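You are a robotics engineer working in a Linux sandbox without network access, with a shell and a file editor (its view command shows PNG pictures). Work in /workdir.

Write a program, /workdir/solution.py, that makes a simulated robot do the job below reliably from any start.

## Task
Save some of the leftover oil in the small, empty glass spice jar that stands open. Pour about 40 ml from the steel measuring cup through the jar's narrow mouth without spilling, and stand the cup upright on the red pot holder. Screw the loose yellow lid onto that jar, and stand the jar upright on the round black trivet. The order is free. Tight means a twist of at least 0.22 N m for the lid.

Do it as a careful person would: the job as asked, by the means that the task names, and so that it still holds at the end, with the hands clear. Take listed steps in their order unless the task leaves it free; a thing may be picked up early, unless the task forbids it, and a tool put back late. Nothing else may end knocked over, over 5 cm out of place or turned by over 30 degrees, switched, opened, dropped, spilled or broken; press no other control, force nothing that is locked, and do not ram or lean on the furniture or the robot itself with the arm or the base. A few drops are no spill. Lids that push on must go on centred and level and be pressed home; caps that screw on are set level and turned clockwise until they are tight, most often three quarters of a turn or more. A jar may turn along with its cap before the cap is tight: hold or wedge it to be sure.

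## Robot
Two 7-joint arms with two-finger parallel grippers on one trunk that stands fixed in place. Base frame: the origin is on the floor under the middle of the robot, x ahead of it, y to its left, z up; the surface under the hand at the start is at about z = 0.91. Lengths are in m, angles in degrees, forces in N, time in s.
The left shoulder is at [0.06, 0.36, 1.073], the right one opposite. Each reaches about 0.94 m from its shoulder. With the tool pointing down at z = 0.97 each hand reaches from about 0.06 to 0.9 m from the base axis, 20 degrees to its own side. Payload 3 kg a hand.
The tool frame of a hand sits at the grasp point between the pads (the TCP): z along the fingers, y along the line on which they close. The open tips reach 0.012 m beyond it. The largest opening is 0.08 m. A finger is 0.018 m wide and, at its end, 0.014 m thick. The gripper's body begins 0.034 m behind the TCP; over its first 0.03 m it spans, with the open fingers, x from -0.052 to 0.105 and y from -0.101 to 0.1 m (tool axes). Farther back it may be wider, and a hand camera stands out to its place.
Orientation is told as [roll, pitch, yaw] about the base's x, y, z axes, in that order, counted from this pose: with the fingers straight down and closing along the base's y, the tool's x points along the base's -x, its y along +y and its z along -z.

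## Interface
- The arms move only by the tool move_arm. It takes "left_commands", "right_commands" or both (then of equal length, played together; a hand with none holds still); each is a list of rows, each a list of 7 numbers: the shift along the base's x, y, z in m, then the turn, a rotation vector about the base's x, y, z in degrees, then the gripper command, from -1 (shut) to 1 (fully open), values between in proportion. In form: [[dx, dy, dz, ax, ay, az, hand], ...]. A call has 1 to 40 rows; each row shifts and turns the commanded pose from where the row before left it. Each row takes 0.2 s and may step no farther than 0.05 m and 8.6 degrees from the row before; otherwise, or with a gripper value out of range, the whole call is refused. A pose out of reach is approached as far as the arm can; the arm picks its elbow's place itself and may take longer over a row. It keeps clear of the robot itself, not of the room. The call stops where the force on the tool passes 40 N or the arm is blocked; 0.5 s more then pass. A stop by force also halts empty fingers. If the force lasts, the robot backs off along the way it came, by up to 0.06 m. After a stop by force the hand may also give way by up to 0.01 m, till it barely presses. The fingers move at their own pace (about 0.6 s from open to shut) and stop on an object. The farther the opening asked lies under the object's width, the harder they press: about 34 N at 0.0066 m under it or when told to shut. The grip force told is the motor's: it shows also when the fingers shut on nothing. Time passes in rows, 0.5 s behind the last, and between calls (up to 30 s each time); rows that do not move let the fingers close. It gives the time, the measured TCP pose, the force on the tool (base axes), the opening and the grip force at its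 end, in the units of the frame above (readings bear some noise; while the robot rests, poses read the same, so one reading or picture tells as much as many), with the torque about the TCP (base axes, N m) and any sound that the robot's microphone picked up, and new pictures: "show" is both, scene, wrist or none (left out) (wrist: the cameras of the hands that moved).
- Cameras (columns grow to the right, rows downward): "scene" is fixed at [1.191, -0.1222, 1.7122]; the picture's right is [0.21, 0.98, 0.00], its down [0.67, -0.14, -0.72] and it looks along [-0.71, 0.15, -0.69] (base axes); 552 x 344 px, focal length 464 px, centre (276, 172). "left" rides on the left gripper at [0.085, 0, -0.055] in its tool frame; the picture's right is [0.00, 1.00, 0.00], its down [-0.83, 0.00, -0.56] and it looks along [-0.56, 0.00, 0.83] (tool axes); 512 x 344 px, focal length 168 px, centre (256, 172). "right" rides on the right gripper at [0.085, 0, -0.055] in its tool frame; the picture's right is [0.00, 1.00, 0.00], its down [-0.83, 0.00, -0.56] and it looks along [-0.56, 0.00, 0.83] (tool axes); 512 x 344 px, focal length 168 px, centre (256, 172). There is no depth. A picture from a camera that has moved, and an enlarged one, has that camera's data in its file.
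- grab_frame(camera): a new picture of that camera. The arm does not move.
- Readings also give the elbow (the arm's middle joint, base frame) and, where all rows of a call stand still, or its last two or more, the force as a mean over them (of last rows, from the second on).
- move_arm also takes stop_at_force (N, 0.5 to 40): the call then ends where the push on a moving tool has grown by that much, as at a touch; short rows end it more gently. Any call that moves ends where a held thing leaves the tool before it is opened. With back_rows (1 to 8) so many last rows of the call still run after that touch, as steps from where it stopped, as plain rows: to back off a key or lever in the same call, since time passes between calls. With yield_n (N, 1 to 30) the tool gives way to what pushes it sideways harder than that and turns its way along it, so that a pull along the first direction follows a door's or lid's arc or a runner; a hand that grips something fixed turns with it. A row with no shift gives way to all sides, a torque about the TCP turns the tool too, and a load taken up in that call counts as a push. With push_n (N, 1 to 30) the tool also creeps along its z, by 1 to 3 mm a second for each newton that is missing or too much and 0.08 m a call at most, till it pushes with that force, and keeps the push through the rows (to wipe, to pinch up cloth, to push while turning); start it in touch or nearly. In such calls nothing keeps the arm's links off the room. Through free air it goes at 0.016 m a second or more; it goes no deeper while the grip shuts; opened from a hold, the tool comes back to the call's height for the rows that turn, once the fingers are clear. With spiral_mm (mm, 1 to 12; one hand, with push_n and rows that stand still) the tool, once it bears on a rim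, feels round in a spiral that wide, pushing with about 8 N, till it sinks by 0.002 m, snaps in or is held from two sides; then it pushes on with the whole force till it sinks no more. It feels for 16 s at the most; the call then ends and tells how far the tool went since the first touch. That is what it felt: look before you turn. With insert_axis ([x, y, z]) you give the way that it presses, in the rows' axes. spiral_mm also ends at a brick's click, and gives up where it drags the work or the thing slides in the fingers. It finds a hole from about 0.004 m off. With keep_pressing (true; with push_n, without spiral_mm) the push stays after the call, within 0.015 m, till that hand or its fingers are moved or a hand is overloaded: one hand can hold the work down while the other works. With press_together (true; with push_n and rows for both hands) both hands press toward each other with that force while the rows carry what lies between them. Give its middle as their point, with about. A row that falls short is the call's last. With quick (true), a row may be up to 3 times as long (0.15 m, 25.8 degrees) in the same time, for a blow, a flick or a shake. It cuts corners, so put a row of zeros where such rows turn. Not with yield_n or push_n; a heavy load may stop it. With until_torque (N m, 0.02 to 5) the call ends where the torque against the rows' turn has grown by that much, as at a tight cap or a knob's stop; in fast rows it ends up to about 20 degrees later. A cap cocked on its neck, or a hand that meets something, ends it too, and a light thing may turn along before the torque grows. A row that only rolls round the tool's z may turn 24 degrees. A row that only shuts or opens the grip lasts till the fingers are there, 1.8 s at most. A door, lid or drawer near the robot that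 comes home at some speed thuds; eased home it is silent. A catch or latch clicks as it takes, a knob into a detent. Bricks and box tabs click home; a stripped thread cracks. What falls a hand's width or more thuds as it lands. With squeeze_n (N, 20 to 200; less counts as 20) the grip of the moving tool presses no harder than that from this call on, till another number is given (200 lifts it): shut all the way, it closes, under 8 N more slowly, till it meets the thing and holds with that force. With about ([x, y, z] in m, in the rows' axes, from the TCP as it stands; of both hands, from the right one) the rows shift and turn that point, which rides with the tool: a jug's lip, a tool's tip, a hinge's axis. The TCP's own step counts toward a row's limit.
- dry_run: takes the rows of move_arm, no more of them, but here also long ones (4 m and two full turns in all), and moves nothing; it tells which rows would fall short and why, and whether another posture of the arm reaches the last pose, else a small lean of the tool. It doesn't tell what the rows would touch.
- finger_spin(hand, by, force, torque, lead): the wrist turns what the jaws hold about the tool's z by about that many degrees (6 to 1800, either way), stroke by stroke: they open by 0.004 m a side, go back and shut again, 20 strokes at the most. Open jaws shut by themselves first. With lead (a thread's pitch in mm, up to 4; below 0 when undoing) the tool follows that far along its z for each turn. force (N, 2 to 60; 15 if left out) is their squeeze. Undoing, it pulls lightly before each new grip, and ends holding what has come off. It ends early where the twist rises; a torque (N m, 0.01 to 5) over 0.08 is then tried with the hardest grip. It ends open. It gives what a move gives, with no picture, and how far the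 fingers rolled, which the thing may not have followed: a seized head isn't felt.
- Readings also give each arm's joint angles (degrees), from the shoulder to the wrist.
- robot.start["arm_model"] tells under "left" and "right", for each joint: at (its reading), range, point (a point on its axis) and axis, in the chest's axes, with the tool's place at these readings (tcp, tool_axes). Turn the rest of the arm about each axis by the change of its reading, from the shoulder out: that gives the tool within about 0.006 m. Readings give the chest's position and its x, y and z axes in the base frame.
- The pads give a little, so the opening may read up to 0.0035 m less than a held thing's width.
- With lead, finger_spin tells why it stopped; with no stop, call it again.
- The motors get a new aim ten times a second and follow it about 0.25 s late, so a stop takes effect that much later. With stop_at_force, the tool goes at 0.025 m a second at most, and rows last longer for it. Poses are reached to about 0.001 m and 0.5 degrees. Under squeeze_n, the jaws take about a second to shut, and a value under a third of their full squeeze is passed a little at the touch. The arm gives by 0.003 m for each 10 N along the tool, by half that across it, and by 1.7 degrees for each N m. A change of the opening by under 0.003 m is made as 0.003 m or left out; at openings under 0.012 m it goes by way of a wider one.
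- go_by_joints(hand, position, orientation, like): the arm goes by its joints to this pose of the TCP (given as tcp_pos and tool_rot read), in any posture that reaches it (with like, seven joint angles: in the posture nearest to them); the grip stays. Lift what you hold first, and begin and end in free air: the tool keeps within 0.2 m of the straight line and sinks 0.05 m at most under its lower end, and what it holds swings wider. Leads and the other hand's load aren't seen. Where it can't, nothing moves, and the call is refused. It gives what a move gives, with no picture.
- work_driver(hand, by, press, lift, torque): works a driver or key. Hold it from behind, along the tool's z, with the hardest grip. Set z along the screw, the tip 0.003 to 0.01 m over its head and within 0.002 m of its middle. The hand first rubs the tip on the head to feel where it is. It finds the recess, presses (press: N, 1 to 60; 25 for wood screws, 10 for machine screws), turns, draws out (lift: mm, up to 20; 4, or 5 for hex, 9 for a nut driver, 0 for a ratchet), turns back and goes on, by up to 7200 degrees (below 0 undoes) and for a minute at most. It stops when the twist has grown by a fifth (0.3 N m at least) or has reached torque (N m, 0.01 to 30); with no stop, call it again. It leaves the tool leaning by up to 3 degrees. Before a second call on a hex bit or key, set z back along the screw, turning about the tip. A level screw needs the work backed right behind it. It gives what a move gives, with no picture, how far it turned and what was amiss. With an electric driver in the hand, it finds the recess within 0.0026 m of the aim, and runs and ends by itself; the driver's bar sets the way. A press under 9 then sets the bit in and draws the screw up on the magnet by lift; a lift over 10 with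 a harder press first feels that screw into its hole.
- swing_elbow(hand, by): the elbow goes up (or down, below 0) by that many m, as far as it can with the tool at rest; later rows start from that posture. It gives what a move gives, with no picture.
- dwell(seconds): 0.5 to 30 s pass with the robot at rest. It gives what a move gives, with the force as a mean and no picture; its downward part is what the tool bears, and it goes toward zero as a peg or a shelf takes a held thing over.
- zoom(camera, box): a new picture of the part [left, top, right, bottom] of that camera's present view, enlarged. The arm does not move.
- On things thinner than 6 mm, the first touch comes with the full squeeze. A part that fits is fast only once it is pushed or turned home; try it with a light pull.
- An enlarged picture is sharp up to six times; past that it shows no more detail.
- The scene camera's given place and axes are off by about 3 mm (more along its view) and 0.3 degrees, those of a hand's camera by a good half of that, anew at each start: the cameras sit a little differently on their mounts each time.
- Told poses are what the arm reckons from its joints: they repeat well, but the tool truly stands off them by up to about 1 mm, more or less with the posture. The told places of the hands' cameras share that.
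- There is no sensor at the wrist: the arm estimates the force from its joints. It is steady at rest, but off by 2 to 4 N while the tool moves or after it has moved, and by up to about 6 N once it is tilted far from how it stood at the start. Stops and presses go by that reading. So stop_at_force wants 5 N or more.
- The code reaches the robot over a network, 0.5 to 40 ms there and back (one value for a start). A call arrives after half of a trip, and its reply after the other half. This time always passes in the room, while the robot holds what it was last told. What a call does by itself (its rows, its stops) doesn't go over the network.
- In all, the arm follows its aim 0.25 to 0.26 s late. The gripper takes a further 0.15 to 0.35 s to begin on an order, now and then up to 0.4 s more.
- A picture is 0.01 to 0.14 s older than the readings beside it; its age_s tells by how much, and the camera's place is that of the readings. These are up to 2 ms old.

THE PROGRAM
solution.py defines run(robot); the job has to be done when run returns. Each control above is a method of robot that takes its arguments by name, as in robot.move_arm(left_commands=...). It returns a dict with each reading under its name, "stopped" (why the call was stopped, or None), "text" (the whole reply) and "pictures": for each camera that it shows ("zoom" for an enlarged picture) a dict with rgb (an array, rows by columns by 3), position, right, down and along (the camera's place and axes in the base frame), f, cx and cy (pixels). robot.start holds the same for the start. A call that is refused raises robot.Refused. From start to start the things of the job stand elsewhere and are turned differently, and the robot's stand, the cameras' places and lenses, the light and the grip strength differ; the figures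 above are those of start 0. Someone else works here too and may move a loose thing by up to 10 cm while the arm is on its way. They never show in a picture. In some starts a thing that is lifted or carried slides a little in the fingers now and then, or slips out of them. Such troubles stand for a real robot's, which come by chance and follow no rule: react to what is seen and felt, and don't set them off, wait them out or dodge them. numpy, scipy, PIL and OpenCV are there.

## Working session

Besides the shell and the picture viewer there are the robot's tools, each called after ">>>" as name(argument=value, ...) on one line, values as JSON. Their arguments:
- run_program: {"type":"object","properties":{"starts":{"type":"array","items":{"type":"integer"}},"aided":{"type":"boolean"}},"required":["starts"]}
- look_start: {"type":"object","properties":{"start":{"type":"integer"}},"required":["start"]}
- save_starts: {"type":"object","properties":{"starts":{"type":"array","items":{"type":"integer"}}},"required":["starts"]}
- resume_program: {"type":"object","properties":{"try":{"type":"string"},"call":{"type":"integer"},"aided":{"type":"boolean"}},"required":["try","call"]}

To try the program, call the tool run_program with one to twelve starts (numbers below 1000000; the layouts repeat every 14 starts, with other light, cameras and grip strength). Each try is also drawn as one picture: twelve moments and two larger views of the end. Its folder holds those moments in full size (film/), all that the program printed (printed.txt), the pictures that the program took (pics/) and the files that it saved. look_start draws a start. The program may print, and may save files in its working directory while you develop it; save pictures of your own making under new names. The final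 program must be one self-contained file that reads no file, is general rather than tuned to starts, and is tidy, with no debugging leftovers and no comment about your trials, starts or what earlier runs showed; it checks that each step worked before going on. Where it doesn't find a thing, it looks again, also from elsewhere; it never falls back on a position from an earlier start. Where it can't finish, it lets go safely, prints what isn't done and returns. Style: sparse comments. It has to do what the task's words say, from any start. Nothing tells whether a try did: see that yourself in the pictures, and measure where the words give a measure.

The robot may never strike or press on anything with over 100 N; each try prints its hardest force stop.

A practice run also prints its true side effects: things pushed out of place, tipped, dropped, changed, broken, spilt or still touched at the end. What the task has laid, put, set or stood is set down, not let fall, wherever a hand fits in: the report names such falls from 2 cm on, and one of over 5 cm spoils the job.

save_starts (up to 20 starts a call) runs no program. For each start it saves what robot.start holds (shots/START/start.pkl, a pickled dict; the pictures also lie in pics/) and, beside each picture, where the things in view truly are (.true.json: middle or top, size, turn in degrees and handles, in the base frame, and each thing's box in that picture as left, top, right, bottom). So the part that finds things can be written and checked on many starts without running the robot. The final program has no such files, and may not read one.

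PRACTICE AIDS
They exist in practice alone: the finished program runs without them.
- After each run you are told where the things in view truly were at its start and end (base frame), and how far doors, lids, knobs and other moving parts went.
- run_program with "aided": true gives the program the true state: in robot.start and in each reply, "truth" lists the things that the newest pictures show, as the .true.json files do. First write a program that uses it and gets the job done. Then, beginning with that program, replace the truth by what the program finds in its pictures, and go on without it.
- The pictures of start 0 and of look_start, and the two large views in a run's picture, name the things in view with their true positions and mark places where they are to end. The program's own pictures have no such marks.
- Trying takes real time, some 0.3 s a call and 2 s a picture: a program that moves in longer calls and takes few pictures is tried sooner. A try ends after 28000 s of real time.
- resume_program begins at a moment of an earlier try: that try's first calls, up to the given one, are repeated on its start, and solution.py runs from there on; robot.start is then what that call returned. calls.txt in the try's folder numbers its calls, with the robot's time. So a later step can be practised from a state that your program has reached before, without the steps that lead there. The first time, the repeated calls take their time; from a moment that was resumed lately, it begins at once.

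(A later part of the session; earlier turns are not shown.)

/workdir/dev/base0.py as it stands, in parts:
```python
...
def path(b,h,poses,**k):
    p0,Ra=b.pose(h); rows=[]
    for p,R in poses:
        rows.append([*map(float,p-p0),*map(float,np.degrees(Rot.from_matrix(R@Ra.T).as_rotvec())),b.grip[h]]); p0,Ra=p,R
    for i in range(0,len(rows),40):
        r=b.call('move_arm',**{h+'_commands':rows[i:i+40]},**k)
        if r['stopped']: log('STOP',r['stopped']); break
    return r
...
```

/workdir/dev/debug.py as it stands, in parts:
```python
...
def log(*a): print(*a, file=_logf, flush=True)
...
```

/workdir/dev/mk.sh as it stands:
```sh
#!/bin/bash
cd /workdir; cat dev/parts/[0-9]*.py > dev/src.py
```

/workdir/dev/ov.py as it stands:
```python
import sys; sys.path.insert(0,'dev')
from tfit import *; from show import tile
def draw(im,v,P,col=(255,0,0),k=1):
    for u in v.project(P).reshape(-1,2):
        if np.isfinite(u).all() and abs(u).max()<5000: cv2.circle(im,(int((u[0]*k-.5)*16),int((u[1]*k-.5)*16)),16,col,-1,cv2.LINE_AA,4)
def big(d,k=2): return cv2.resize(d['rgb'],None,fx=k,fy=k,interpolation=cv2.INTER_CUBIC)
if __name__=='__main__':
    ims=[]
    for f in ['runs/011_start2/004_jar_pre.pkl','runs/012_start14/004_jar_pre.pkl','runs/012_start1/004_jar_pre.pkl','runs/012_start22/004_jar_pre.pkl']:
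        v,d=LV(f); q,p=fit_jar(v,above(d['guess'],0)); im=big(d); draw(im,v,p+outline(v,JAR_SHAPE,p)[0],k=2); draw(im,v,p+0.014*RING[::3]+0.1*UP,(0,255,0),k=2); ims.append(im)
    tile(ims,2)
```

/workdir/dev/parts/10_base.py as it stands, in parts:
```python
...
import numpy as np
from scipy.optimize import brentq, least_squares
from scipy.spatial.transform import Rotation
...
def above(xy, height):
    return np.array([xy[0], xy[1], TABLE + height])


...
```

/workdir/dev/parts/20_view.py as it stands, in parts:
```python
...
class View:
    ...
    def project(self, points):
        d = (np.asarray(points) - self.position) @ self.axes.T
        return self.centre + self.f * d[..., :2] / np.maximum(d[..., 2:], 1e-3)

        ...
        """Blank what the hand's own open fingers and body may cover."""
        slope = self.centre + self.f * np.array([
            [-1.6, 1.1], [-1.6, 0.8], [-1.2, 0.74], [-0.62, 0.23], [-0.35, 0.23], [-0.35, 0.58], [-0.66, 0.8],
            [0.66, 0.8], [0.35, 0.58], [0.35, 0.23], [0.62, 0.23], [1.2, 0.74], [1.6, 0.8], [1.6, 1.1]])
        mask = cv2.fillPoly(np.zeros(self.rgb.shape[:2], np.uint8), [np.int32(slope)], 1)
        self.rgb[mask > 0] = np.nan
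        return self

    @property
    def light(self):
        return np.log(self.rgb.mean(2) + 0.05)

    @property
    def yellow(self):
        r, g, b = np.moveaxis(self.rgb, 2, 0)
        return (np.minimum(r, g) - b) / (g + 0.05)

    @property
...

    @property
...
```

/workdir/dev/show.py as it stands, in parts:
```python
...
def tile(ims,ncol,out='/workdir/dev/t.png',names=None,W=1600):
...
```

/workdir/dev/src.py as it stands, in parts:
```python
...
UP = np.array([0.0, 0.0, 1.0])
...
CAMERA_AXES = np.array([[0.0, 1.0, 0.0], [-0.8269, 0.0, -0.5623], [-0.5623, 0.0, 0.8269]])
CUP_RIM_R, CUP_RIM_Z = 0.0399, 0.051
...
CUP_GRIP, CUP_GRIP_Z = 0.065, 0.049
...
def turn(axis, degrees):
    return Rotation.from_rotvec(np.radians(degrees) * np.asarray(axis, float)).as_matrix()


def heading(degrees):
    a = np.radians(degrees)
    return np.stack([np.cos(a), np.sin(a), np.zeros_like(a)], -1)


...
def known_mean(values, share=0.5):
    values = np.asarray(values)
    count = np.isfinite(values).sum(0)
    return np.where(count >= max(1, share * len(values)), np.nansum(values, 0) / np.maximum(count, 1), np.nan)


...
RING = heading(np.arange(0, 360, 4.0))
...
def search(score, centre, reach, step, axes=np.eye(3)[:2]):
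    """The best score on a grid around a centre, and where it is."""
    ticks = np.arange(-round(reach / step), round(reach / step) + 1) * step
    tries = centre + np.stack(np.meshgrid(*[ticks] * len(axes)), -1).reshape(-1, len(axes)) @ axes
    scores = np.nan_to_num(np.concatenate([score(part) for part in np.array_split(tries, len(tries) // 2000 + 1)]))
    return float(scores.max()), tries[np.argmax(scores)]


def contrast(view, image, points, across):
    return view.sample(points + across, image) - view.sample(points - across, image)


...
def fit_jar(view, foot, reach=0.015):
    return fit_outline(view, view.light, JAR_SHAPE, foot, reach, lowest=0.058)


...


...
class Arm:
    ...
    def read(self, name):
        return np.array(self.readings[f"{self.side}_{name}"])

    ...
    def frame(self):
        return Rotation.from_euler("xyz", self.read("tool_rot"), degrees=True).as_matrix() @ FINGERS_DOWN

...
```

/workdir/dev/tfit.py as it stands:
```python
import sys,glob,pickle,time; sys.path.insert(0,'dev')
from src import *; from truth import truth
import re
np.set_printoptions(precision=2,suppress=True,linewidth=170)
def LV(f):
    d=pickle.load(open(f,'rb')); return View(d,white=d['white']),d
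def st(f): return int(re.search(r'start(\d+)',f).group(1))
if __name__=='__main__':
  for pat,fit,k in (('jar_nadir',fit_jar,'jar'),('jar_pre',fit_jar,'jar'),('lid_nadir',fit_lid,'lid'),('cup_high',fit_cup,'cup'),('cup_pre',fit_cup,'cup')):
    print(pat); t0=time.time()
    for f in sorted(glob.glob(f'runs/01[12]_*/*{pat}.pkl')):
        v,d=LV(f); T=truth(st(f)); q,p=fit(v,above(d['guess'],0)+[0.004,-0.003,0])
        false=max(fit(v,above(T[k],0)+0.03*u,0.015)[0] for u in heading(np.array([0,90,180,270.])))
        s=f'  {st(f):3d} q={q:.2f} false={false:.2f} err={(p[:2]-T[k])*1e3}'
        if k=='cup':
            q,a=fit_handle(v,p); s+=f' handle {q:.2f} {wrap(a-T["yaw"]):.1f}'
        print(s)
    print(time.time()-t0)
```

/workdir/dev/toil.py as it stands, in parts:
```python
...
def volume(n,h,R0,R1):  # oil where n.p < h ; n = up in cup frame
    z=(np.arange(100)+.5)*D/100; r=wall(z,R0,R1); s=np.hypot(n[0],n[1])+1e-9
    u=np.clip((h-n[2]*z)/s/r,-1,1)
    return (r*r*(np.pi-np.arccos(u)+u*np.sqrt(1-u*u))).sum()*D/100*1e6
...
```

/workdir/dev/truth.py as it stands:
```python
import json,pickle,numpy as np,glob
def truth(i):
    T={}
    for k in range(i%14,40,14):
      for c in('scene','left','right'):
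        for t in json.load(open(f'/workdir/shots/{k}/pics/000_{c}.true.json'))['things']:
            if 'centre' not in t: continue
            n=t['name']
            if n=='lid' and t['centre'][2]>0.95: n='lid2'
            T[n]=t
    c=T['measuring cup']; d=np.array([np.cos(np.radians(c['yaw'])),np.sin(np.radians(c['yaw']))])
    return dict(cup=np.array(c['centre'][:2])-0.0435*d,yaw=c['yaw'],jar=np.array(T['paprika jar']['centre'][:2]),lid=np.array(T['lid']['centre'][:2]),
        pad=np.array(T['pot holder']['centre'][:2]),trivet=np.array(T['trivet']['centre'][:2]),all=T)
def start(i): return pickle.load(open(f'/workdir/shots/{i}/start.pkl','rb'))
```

```bash
cd /workdir; cat > dev/parts/45_oil.py <<'EOF'


# ---------------------------------------------------------------- the cup in the hand, and the oil

CUP_DEPTH, CUP_MOUTH_R, CUP_FLOOR_R = 0.05, 0.038, 0.036
JAR_BORE_R, JAR_FLOOR_Z = 0.018, 0.0025


def wall_radius(depth):
    return np.interp(depth, [0, CUP_DEPTH], [CUP_MOUTH_R, CUP_FLOOR_R])


def fit_held_cup(view):
    """From a view in the tool's frame: quality, the rim's middle, and the cup's axes (z into the cup)."""
    light = view.light
    arc = heading(np.r_[35:165:3.0, 195:325:3.0])

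    def axes_of(droop):
        return Rotation.from_rotvec(np.multiply.outer(droop, [0, -1, 0])).as_matrix()

    def score(tries, width):
        axes = axes_of(tries[:, 3]).transpose(0, 2, 1)
        rim, floor = (abs(contrast(view, light, tries[:, None, :3] + ring @ axes, width * arc @ axes)).T
                      for ring in (CUP_RIM_R * arc, CUP_FLOOR_R * arc + CUP_DEPTH * UP))
        return 0.7 * known_mean(np.tanh(rim / 0.3)) + 0.3 * known_mean(np.tanh(floor / 0.3))

    slide, sway, sag, rock = np.array([[1, 0, 0, 0], [0, 1, 0, 0], [0, 0, 1, 1 / CUP_GRIP], [0, 0, 0, 20]])
    best = np.array([CUP_GRIP, 0, -0.002, 0]) + 0.006 * sag
    for reach, step, width, axes in ((0.014, 7e-4, 6e-4, [slide, sag, rock / 3][:2]), (2e-3, 5e-4, 5e-4, [slide, sway, sag, rock]),
                                     (4.5e-4, 1.5e-4, 3e-4, [slide, sway, sag, rock])):
        quality, best = search(lambda tries: score(tries, width), best, reach, step, np.array(axes))
    return quality, best[:3], axes_of(best[3])


def oil_below(up, level):
    """What the cup holds below a level; the way up and the level are in the cup's frame."""
    depths = (np.arange(100) + 0.5) * CUP_DEPTH / 100
    radii = wall_radius(depths)
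    cut = np.clip((level - up[2] * depths) / (np.hypot(up[0], up[1]) + 1e-9) / radii, -1, 1)
    return 1e6 * CUP_DEPTH * np.mean(radii ** 2 * (np.pi - np.arccos(cut) + cut * np.sqrt(1 - cut ** 2)))


def tilt_keeping(volume):
    """The tilt at which just this much stays in the cup."""
    def kept(tilt):
        up = turn([1, 0, 0], tilt) @ -UP
        return oil_below(up, -CUP_MOUTH_R * up[1] + OIL_HEAD)
    return brentq(lambda tilt: kept(tilt) - np.clip(volume, 0.5, 200), 1, 90)


def fit_cup_oil(view, middle, axes, up):
    """How much oil the tilted cup holds, from its shore line on wall and floor: quality and volume."""
    oily = view.oily
    low = -up[:2] / np.hypot(up[0], up[1])
    spokes = RING[RING[:, :2] @ low > 0.1]
    climb = up - (spokes @ up)[:, None] * spokes
    climb /= np.linalg.norm(climb, axis=1, keepdims=True)

    def score(level):
        taper = (CUP_FLOOR_R - CUP_MOUTH_R) / CUP_DEPTH
        depths = (level - CUP_MOUTH_R * spokes @ up) / (up[2] + taper * spokes @ up)
        on_wall = (depths > 0.001) & (depths < CUP_DEPTH - 0.003)
        wall = wall_radius(depths)[:, None] * spokes + depths[:, None] * UP
        line = (up[2] * CUP_DEPTH - level) / np.hypot(up[0], up[1]) * low + np.outer(np.arange(-14, 15), low[::-1] * [0.0025, -0.0025])
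        floor = np.c_[line, np.full(len(line), CUP_DEPTH)]
        keep = np.r_[on_wall, np.linalg.norm(line, axis=1) < CUP_FLOOR_R - 0.003]
        outward = np.r_[climb, np.tile([*-low, 0], (len(line), 1))]
        steps = contrast(view, oily, middle + np.r_[wall, floor] @ axes.T, 0.0012 * outward @ axes.T)
        return -np.nansum(np.tanh(steps[keep] / 0.3)) / (keep.sum() + 15)

    levels = np.arange(-0.062, -0.005, 2e-4)
    scores = np.convolve([score(level) for level in levels], [0.25, 0.5, 0.25], "same")
    return float(scores.max()), oil_below(up, levels[np.argmax(scores)])
EOF
python - <<'EOF'
import re
p='/workdir/dev/parts/20_view.py'; s=open(p).read()
s=s.replace('''    @property
    def red(self):''','''    @property
    def oily(self):
        return np.log((self.rgb[..., 1] + 0.03) / (self.rgb[..., 2] + 0.03))

    @property
    def red(self):''')
open(p,'w').write(s)
p='/workdir/dev/parts/45_oil.py'; s=open(p).read()
s=s.replace("JAR_BORE_R, JAR_FLOOR_Z = 0.018, 0.0025\n","JAR_BORE_R, JAR_FLOOR_Z = 0.018, 0.0025\nOIL_HEAD = -0.0003\n")
open(p,'w').write(s)
EOF
bash dev/mk.sh
cat > dev/theld.py <<'EOF'
import sys; sys.path.insert(0,'dev')
from ov import *
def TV(f):
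    v,d=LV(f); v.position=d['mount']; v.axes=CAMERA_AXES; return v,d
if __name__=='__main__':
  for s in sys.argv[1:]:
    print(s)
    for f in sorted(glob.glob(f'runs/{s}/*_r_*.pkl')):
        if re.search('inspect|reach|guess',f): continue
        v,d=TV(f); t0=time.time(); q,c,A=fit_held_cup(v); up=A.T@d['frame'][2]; t1=time.time()
        qo,V=fit_cup_oil(v,c,A,up); droop=np.degrees(np.arcsin(A[2,0]))
        print(f[-14:-4],f'tilt {np.degrees(np.arccos(-up[2])):5.1f} q {q:.2f}',(A.T@c)*1e3,f'droop {droop:.1f} oil q {qo:.2f} V {V:.1f} keep@ {tilt_keeping(V):.1f}',d['truth'].get('cup',{}).get('tilt'),f'{t1-t0:.2f} {time.time()-t1:.2f}')
EOF
python dev/theld.py 014_start0 014_start18 | awk 'NR<20 || (NR>40 && NR<78)'
```

```text
014_start0
006_r_shut tilt   2.3 q 0.70 [67.33  0.2  -4.3 ] droop 2.3 oil q 0.06 V 40.2 keep@ 53.8 0 0.23 0.03
/007_r_run tilt   2.4 q 0.69 [67.33  0.2  -4.3 ] droop 2.3 oil q 0.04 V 46.9 keep@ 50.9 0 0.22 0.03
/008_r_run tilt   2.4 q 0.73 [66.34  0.15 -2.77] droop 2.5 oil q 0.10 V 21.1 keep@ 64.4 1 0.22 0.03
009_r_tilt tilt  15.2 q 0.74 [66.48  0.35 -2.99] droop 3.0 oil q 0.12 V 0.3 keep@ 85.2 15 0.23 0.03
010_r_tilt tilt  25.0 q 0.78 [66.45  0.35 -2.66] droop 2.9 oil q 0.42 V 51.9 keep@ 48.9 25 0.22 0.03
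011_r_tilt tilt  31.8 q 0.77 [66.02  0.15 -2.04] droop 2.3 oil q 0.40 V 51.6 keep@ 49.0 32 0.23 0.03
012_r_tilt tilt  37.9 q 0.74 [66.45  0.15 -2.66] droop 3.0 oil q 0.46 V 51.8 keep@ 48.9 38 0.22 0.03
013_r_tilt tilt  41.7 q 0.74 [66.03  0.35 -1.84] droop 2.2 oil q 0.48 V 50.8 keep@ 49.3 42 0.23 0.03
014_r_tilt tilt  46.5 q 0.71 [65.2   0.15  0.01] droop 0.6 oil q 0.49 V 52.1 keep@ 48.8 47 0.24 0.03
015_r_tilt tilt  50.8 q 0.70 [64.9   0.15  0.41] droop 0.2 oil q 0.45 V 44.7 keep@ 51.8 51 0.23 0.03
016_r_tilt tilt  55.6 q 0.76 [66.18  0.15 -1.99] droop 2.5 oil q 0.53 V 34.1 keep@ 56.8 56 0.22 0.03
017_r_rest tilt  55.6 q 0.75 [65.89  0.15 -1.58] droop 2.1 oil q 0.57 V 32.8 keep@ 57.5 56 0.24 0.03
018_r_tilt tilt  52.0 q 0.72 [66.03  0.15 -1.78] droop 2.1 oil q 0.55 V 32.4 keep@ 57.7 52 0.22 0.03
019_r_tilt tilt  46.0 q 0.74 [64.75  0.15  0.6 ] droop 0.0 oil q 0.58 V 32.4 keep@ 57.7 46 0.23 0.03
020_r_tilt tilt   1.1 q 0.76 [65.25  0.   -0.51] droop 1.2 oil q 0.11 V 13.9 keep@ 69.6 2 0.23 0.03
/025_r_run tilt   1.1 q 0.76 [65.4   0.   -0.71] droop 1.3 oil q 0.10 V 13.9 keep@ 69.6 2 0.22 0.03
026_r_tilt tilt  30.5 q 0.80 [65.87  0.   -2.11] droop 2.7 oil q 0.50 V 32.1 keep@ 57.9 31 0.22 0.03
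027_r_tilt tilt  42.5 q 0.75 [66.32  0.15 -2.26] droop 2.7 oil q 0.57 V 33.6 keep@ 57.1 43 0.22 0.03
/007_r_run tilt   1.4 q 0.67 [65.89  0.65 -3.9 ] droop 1.0 oil q 0.06 V 60.4 keep@ 45.8 0 0.23 0.04
/008_r_run tilt   2.2 q 0.66 [64.55  0.35 -2.57] droop 2.5 oil q 0.08 V 68.7 keep@ 43.0 2 0.23 0.03
009_r_tilt tilt  15.0 q 0.66 [65.67  0.65 -3.41] droop 3.7 oil q 0.13 V 62.3 keep@ 45.1 15 0.25 0.03
010_r_tilt tilt  25.3 q 0.71 [65.84  0.65 -3.96] droop 4.4 oil q 0.41 V 52.4 keep@ 48.7 26 0.25 0.03
011_r_tilt tilt  31.8 q 0.69 [65.17  0.65 -2.07] droop 2.6 oil q 0.35 V 51.6 keep@ 49.0 32 0.23 0.03
012_r_tilt tilt  37.9 q 0.66 [64.28  0.5  -1.91] droop 2.3 oil q 0.34 V 52.6 keep@ 48.6 38 0.23 0.03
013_r_tilt tilt  42.0 q 0.66 [65.88  0.15 -4.02] droop 3.9 oil q 0.36 V 52.1 keep@ 48.8 43 0.23 0.03
014_r_tilt tilt  46.7 q 0.64 [66.34  0.   -4.72] droop 4.8 oil q 0.34 V 51.2 keep@ 49.1 47 0.23 0.03
015_r_tilt tilt  51.2 q 0.64 [65.43  0.15 -3.13] droop 3.4 oil q 0.36 V 42.3 keep@ 52.9 52 0.23 0.03
016_r_tilt tilt  55.8 q 0.63 [65.72  0.   -3.35] droop 3.7 oil q 0.32 V 33.3 keep@ 57.2 56 0.23 0.03
017_r_rest tilt  55.8 q 0.63 [65.72  0.   -3.35] droop 3.7 oil q 0.35 V 32.1 keep@ 57.9 56 0.23 0.03
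018_r_tilt tilt  52.1 q 0.65 [64.67  0.15 -2.05] droop 2.6 oil q 0.34 V 32.4 keep@ 57.7 53 0.23 0.03
019_r_tilt tilt  46.1 q 0.64 [65.39 -0.15 -2.87] droop 3.2 oil q 0.39 V 31.8 keep@ 58.0 47 0.23 0.03
020_r_tilt tilt   3.2 q 0.67 [64.74  0.   -2.83] droop 3.3 oil q 0.05 V 33.4 keep@ 57.1 3 0.24 0.03
/025_r_run tilt   4.4 q 0.66 [65.21  0.15 -3.71] droop 4.6 oil q 0.06 V 29.9 keep@ 59.1 3 0.23 0.03
026_r_tilt tilt  30.2 q 0.72 [65.09  0.5  -1.94] droop 3.2 oil q 0.36 V 32.3 keep@ 57.8 31 0.26 0.03
027_r_tilt tilt  42.0 q 0.66 [65.25  0.   -2.86] droop 3.4 oil q 0.34 V 32.1 keep@ 57.9 43 0.24 0.03
028_r_tilt tilt  53.1 q 0.63 [64.54  0.15 -1.59] droop 2.5 oil q 0.32 V 32.8 keep@ 57.5 54 0.24 0.03
029_r_tilt tilt  56.8 q 0.62 [65.26  0.15 -2.6 ] droop 3.3 oil q 0.32 V 31.3 keep@ 58.3 57 0.22 0.03
030_r_tilt tilt  60.4 q 0.62 [64.68  0.15 -1.98] droop 3.0 oil q 0.30 V 24.5 keep@ 62.2 61 0.22 0.03
031_r_tilt tilt  64.2 q 0.63 [65.91 -0.15 -3.63] droop 4.2 oil q 0.27 V 19.6 keep@ 65.4 65 0.23 0.03
032_r_rest tilt  64.2 q 0.65 [64.83  0.3  -2.19] droop 3.2 oil q 0.30 V 18.6 keep@ 66.1 65 0.23 0.04
033_r_tilt tilt  60.5 q 0.63 [65.73 -0.15 -3.29] droop 3.9 oil q 0.30 V 18.4 keep@ 66.3 61 0.23 0.03
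034_r_tilt tilt  54.3 q 0.64 [65.26  0.15 -2.6 ] droop 3.3 oil q 0.35 V 17.8 keep@ 66.7 55 0.22 0.03
035_r_tilt tilt   4.6 q 0.68 [65.69 -0.15 -4.08] droop 4.8 oil q 0.04 V 26.5 keep@ 61.0 3 0.23 0.03
/040_r_run tilt   6.9 q 0.68 [60.65  0.   -3.24] droop 6.9 oil q 0.04 V 30.8 keep@ 58.6 6 0.23 0.03
041_r_tilt tilt  30.7 q 0.71 [61.06  0.5  -2.47] droop 6.5 oil q 0.09 V 0.1 keep@ 85.2 31 0.23 0.03
042_r_tilt tilt  42.3 q 0.64 [60.46  0.85 -1.71] droop 6.1 oil q 0.31 V 18.7 keep@ 66.0 43 0.24 0.03
043_r_tilt tilt  61.2 q 0.64 [60.39  0.3  -2.18] droop 5.9 oil q 0.31 V 17.8 keep@ 66.6 62 0.22 0.03
044_r_tilt tilt  65.3 q 0.64 [60.4  0.3 -2. ] droop 5.7 oil q 0.27 V 17.3 keep@ 67.0 66 0.22 0.03
045_r_tilt tilt  69.0 q 0.66 [60.26  0.3  -1.8 ] droop 5.5 oil q 0.26 V 13.7 keep@ 69.8 70 0.22 0.03
046_r_tilt tilt  73.2 q 0.68 [60.4  0.3 -2. ] droop 5.7 oil q 0.24 V 9.6 keep@ 73.4 74 0.23 0.03
047_r_rest tilt  73.2 q 0.68 [60.4  0.3 -2. ] droop 5.7 oil q 0.21 V 8.8 keep@ 74.1 74 0.23 0.03
048_r_tilt tilt  69.2 q 0.66 [60.26  0.3  -1.8 ] droop 5.5 oil q 0.27 V 8.9 keep@ 74.0 70 0.22 0.03
049_r_tilt tilt  63.2 q 0.65 [60.4   0.15 -2.  ] droop 5.7 oil q 0.30 V 8.6 keep@ 74.3 64 0.25 0.03
050_r_tilt tilt   4.6 q 0.71 [59.84  0.   -1.49] droop 4.9 oil q 0.09 V 7.1 keep@ 75.9 6 0.23 0.03
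```

```bash
cd /workdir; python - <<'EOF'
p='/workdir/dev/parts/45_oil.py'; s=open(p).read()
a=s.index('def fit_held_cup'); b=s.index('def oil_below')
s=s[:a]+'''def fit_held_cup(view):
    """From a view in the tool's frame: quality, the rim's middle, and the cup's axes (z into the cup)."""
    light = view.light
    arc = heading(np.r_[35:165:1.5, 195:325:1.5])

    def score(tries, width):
        axes = Rotation.from_rotvec(np.outer(tries[:, 3] / CUP_GRIP, [0, 1, 0])).as_matrix()
        points = (tries[:, None, :3] + CUP_RIM_R * arc) @ axes
        return known_mean(np.tanh(abs(contrast(view, light, points, width * arc @ axes)).T / 0.3))

    best = search(lambda tries: score(tries, 5e-4), np.array([CUP_GRIP, 0, -0.002, 0.006]), 0.014, 5e-4, np.eye(4)[[0, 3]])[1]
    best = search(lambda tries: score(tries, 4e-4), best, 0.0012, 3e-4, np.eye(4)[[0, 1, 3]])[1]
    fit = minimize(lambda x: -np.nan_to_num(score(x[None], 3e-4)[0]), best, method="Nelder-Mead",
                   options={"initial_simplex": best + 5e-4 * np.eye(5, 4), "xatol": 2e-5})
    axes = turn([0, -1, 0], np.degrees(fit.x[3] / CUP_GRIP))
    return -fit.fun, axes @ fit.x[:3], axes


'''+s[b:]
open(p,'w').write(s)
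p='/workdir/dev/parts/10_base.py'; s=open(p).read()
s=s.replace("import brentq, least_squares","import brentq, minimize")
open(p,'w').write(s)
p='/workdir/dev/parts/20_view.py'; s=open(p).read()
s=s.replace('''    @property
    def light(self):''','''    def hide(self, points):
        """Blank what lies behind the hull of these points."""
        hull = cv2.convexHull(np.int32(np.clip(self.project(points).reshape(-1, 2), -1e4, 1e4)))
        self.rgb[cv2.fillPoly(np.zeros(self.rgb.shape[:2], np.uint8), [hull], 1) > 0] = np.nan
        return self

    @property
    def light(self):''')
open(p,'w').write(s)
EOF
bash dev/mk.sh
cat > dev/theld.py <<'EOF'
import sys; sys.path.insert(0,'dev')
from ov import *
def TV(f):
    v,d=LV(f); v.position=d['mount']; v.axes=CAMERA_AXES; return v,d
if __name__=='__main__':
  for s in sys.argv[1:]:
    print(s)
    for f in sorted(glob.glob(f'runs/{s}/*_r_*.pkl'))[:20]:
        if re.search('inspect|reach|guess',f): continue
        v,d=TV(f); t0=time.time(); q,c,A=fit_held_cup(v); up=A.T@d['frame'][2]; t1=time.time()
        qo,V=fit_cup_oil(v,c,A,up); droop=np.degrees(np.arcsin(A[2,0]))
        w,_=LV(f); w.hide(d['place']+(c+(CUP_RIM_R+.002)*RING@A.T)@d['frame'].T)
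        jar=above(truth(st(f))['jar'],0); qj,foot=fit_jar(w,jar+[.002,.003,0]); false=max(fit_jar(w,jar+0.03*u)[0] for u in heading(np.arange(0,360,90.)))
        print(f[-14:-4],f'tilt {np.degrees(np.arccos(-up[2])):5.1f} q {q:.2f}',(A.T@c)*1e3,f'droop {droop:.1f} oil q {qo:.2f} V {V:.1f}',f'{t1-t0:.2f} jar {qj:.2f} {false:.2f}',(foot-jar)[:2]*1e3)
EOF
python dev/theld.py 014_start0 014_start8 014_start18; grep -h "fit_jar" runs/014_start{0,8,18}/log.txt; python -c "
import sys; sys.path.insert(0,'dev')
from truth import truth
for s in (0,8,18): print(truth(s)['jar'])"
```

```text
014_start0
006_r_shut tilt   0.3 q 0.90 [66.04  0.27 -2.01] droop 0.3 oil q 0.06 V 41.2 0.10 jar 0.00 0.00 [-15.6 -14.6]
/007_r_run tilt   0.6 q 0.89 [66.19  0.27 -2.21] droop 0.5 oil q 0.04 V 62.1 0.08 jar 0.00 0.00 [-15.6 -14.6]
/008_r_run tilt   1.9 q 0.90 [66.06  0.17 -2.2 ] droop 2.0 oil q 0.09 V 20.4 0.08 jar 0.00 0.03 [-15.6 -14.6]
009_r_tilt tilt  15.0 q 0.93 [66.19  0.21 -2.14] droop 2.1 oil q 0.12 V 0.3 0.08 jar 0.00 0.05 [-15.6 -14.6]
010_r_tilt tilt  24.9 q 0.95 [66.18  0.26 -1.99] droop 2.1 oil q 0.43 V 52.0 0.08 jar 0.91 0.10 [-0.5  1. ]
011_r_tilt tilt  31.8 q 0.92 [66.03  0.28 -1.9 ] droop 2.2 oil q 0.41 V 51.6 0.08 jar 0.94 0.20 [0.2 0.5]
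012_r_tilt tilt  37.9 q 0.92 [66.26  0.3  -2.18] droop 2.4 oil q 0.46 V 51.0 0.08 jar 0.96 0.17 [0. 0.]
013_r_tilt tilt  41.8 q 0.93 [66.22  0.33 -2.14] droop 2.4 oil q 0.48 V 50.8 0.08 jar 0.94 0.18 [0.2 0.3]
014_r_tilt tilt  46.6 q 0.93 [66.22  0.26 -2.11] droop 2.4 oil q 0.49 V 52.1 0.08 jar 0.95 0.24 [0.2 0.3]
015_r_tilt tilt  50.8 q 0.88 [66.13  0.17 -1.81] droop 2.2 oil q 0.49 V 45.4 0.08 jar 0.82 0.35 [-0.1 -0.2]
016_r_tilt tilt  55.6 q 0.93 [66.44  0.13 -2.52] droop 2.9 oil q 0.52 V 33.4 0.08 jar 0.83 0.41 [0. 0.]
017_r_rest tilt  55.6 q 0.92 [66.58  0.13 -2.76] droop 3.1 oil q 0.55 V 32.8 0.08 jar 0.82 0.37 [ 0.  -0.2]
018_r_tilt tilt  52.1 q 0.88 [66.59  0.11 -2.79] droop 3.1 oil q 0.55 V 32.4 0.08 jar 0.79 0.37 [ 0.  -0.2]
019_r_tilt tilt  46.0 q 0.94 [66.25  0.13 -2.19] droop 2.5 oil q 0.61 V 32.4 0.08 jar 0.90 0.22 [ 0.  -0.3]
020_r_tilt tilt   2.4 q 0.92 [66.06 -0.02 -2.08] droop 2.5 oil q 0.11 V 14.6 0.08 jar 0.00 0.04 [-15.6 -14.6]
/025_r_run tilt   2.3 q 0.92 [65.95  0.03 -1.92] droop 2.5 oil q 0.12 V 15.4 0.09 jar 0.00 0.04 [-15.6 -14.6]
014_start8
006_r_shut tilt   0.4 q 0.89 [66.12 -0.38 -2.14] droop 0.0 oil q 0.09 V 60.3 0.09 jar 0.00 0.00 [-15.6 -14.6]
/007_r_run tilt   3.3 q 0.89 [65.91  0.38 -1.96] droop 2.8 oil q 0.08 V 66.9 0.08 jar 0.00 0.03 [-15.6 -14.6]
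/008_r_run tilt   6.3 q 0.87 [66.42  0.65 -2.26] droop 6.4 oil q 0.09 V 69.7 0.08 jar 0.00 0.07 [-15.6 -14.6]
009_r_tilt tilt  16.0 q 0.89 [66.42  0.24 -2.07] droop 5.8 oil q 0.13 V 64.3 0.08 jar 0.06 0.06 [  8.2 -12.4]
010_r_tilt tilt  25.3 q 0.90 [66.43  0.19 -1.86] droop 5.8 oil q 0.41 V 52.5 0.08 jar 0.87 0.22 [-0.1 -0.2]
011_r_tilt tilt  32.5 q 0.89 [65.71  0.62 -2.06] droop 6.1 oil q 0.35 V 53.4 0.09 jar 0.88 0.32 [ 0.3 -0.2]
012_r_tilt tilt  38.3 q 0.89 [66.49  0.29 -2.08] droop 5.9 oil q 0.40 V 52.2 0.08 jar 0.89 0.21 [ 0.6 -0.1]
013_r_tilt tilt  41.9 q 0.89 [66.44  0.31 -2.06] droop 5.9 oil q 0.43 V 52.2 0.08 jar 0.88 0.28 [0.3 0. ]
014_r_tilt tilt  46.4 q 0.88 [66.    0.05 -2.13] droop 5.7 oil q 0.42 V 52.2 0.08 jar 0.88 0.32 [0.2 0.1]
015_r_tilt tilt  51.2 q 0.88 [65.23  0.11 -0.36] droop 4.1 oil q 0.33 V 42.9 0.08 jar 0.78 0.37 [0.3 0. ]
016_r_tilt tilt  55.9 q 0.85 [65.89  0.09 -1.98] droop 5.8 oil q 0.34 V 33.2 0.08 jar 0.86 0.41 [0.3 0.4]
017_r_rest tilt  55.9 q 0.86 [65.76  0.01 -2.03] droop 5.7 oil q 0.32 V 31.9 0.08 jar 0.82 0.37 [0.2 0.2]
018_r_tilt tilt  52.3 q 0.83 [66.35 -0.39 -1.96] droop 5.9 oil q 0.37 V 31.0 0.08 jar 0.84 0.30 [0.  0.2]
019_r_tilt tilt  46.0 q 0.88 [65.78  0.53 -2.05] droop 6.5 oil q 0.27 V 30.6 0.08 jar 0.79 0.28 [0.2 0.2]
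020_r_tilt tilt   6.7 q 0.89 [66.19  0.34 -2.08] droop 7.0 oil q 0.06 V 47.6 0.08 jar 0.00 0.05 [-15.6 -14.6]
/025_r_run tilt   6.1 q 0.92 [66.36 -0.37 -2.09] droop 6.3 oil q 0.06 V 27.7 0.08 jar 0.00 0.06 [-15.6 -14.6]
014_start18
006_r_shut tilt   0.5 q 0.87 [64.99  0.78 -1.97] droop -0.8 oil q 0.12 V 57.1 0.09 jar 0.00 0.00 [-15.6 -14.6]
/007_r_run tilt   0.2 q 0.89 [65.    0.7  -2.07] droop -0.6 oil q 0.12 V 53.7 0.08 jar 0.00 0.03 [-15.6 -14.6]
/008_r_run tilt   1.8 q 0.86 [64.38  0.27 -2.15] droop 2.1 oil q 0.08 V 67.9 0.08 jar 0.00 0.05 [-15.6 -14.6]
009_r_tilt tilt  14.8 q 0.86 [65.05  0.66 -1.98] droop 2.4 oil q 0.13 V 62.5 0.08 jar 0.03 0.06 [ -8.8 -10.8]
010_r_tilt tilt  25.1 q 0.87 [65.11  0.69 -2.09] droop 2.6 oil q 0.41 V 52.6 0.08 jar 0.90 0.12 [-0.5 -0.3]
011_r_tilt tilt  31.8 q 0.85 [65.16  0.73 -2.19] droop 2.7 oil q 0.34 V 51.6 0.08 jar 0.90 0.12 [ 0.  -0.2]
012_r_tilt tilt  37.9 q 0.82 [65.22  0.73 -2.28] droop 2.8 oil q 0.40 V 53.4 0.08 jar 0.93 0.24 [ 0.1 -0.3]
013_r_tilt tilt  42.0 q 0.79 [64.5   0.47 -2.3 ] droop 2.6 oil q 0.34 V 52.2 0.08 jar 0.90 0.22 [ 0.2 -0.1]
014_r_tilt tilt  46.5 q 0.75 [65.1   0.09 -2.47] droop 2.7 oil q 0.39 V 51.3 0.08 jar 0.91 0.30 [0.2 0. ]
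015_r_tilt tilt  51.1 q 0.76 [64.62  0.18 -1.96] droop 2.4 oil q 0.35 V 43.0 0.08 jar 0.88 0.33 [0.5 0.2]
016_r_tilt tilt  55.7 q 0.75 [64.68  0.11 -2.01] droop 2.6 oil q 0.35 V 33.3 0.08 jar 0.82 0.38 [0.3 0.5]
017_r_rest tilt  55.7 q 0.74 [64.68  0.13 -2.01] droop 2.5 oil q 0.36 V 32.7 0.08 jar 0.79 0.36 [0.4 0.5]
018_r_tilt tilt  52.0 q 0.76 [64.69  0.17 -2.09] droop 2.5 oil q 0.35 V 32.4 0.08 jar 0.88 0.40 [0.1 0.4]
019_r_tilt tilt  46.1 q 0.74 [65.09 -0.12 -2.25] droop 2.6 oil q 0.39 V 31.8 0.08 jar 0.89 0.30 [ 0.5 -0.1]
020_r_tilt tilt   3.0 q 0.85 [64.58 -0.05 -2.48] droop 3.1 oil q 0.05 V 34.3 0.08 jar 0.00 0.04 [-15.6 -14.6]
/025_r_run tilt   2.8 q 0.86 [64.46  0.04 -2.1 ] droop 3.0 oil q 0.06 V 30.2 0.08 jar 0.00 0.03 [-15.6 -14.6]
      fit_jar [0.04] -> (0.9998167249891493, array([0.6823, 0.0445, 0.91  ]))
      fit_jar [0.04] -> (0.9993821038140192, array([0.563 , 0.0404, 0.91  ]))
      fit_jar [0.04] -> (0.9926099989149305, array([0.5708, 0.0621, 0.91  ]))
[0.683 0.045]
[0.564 0.04 ]
[0.57  0.062]
```

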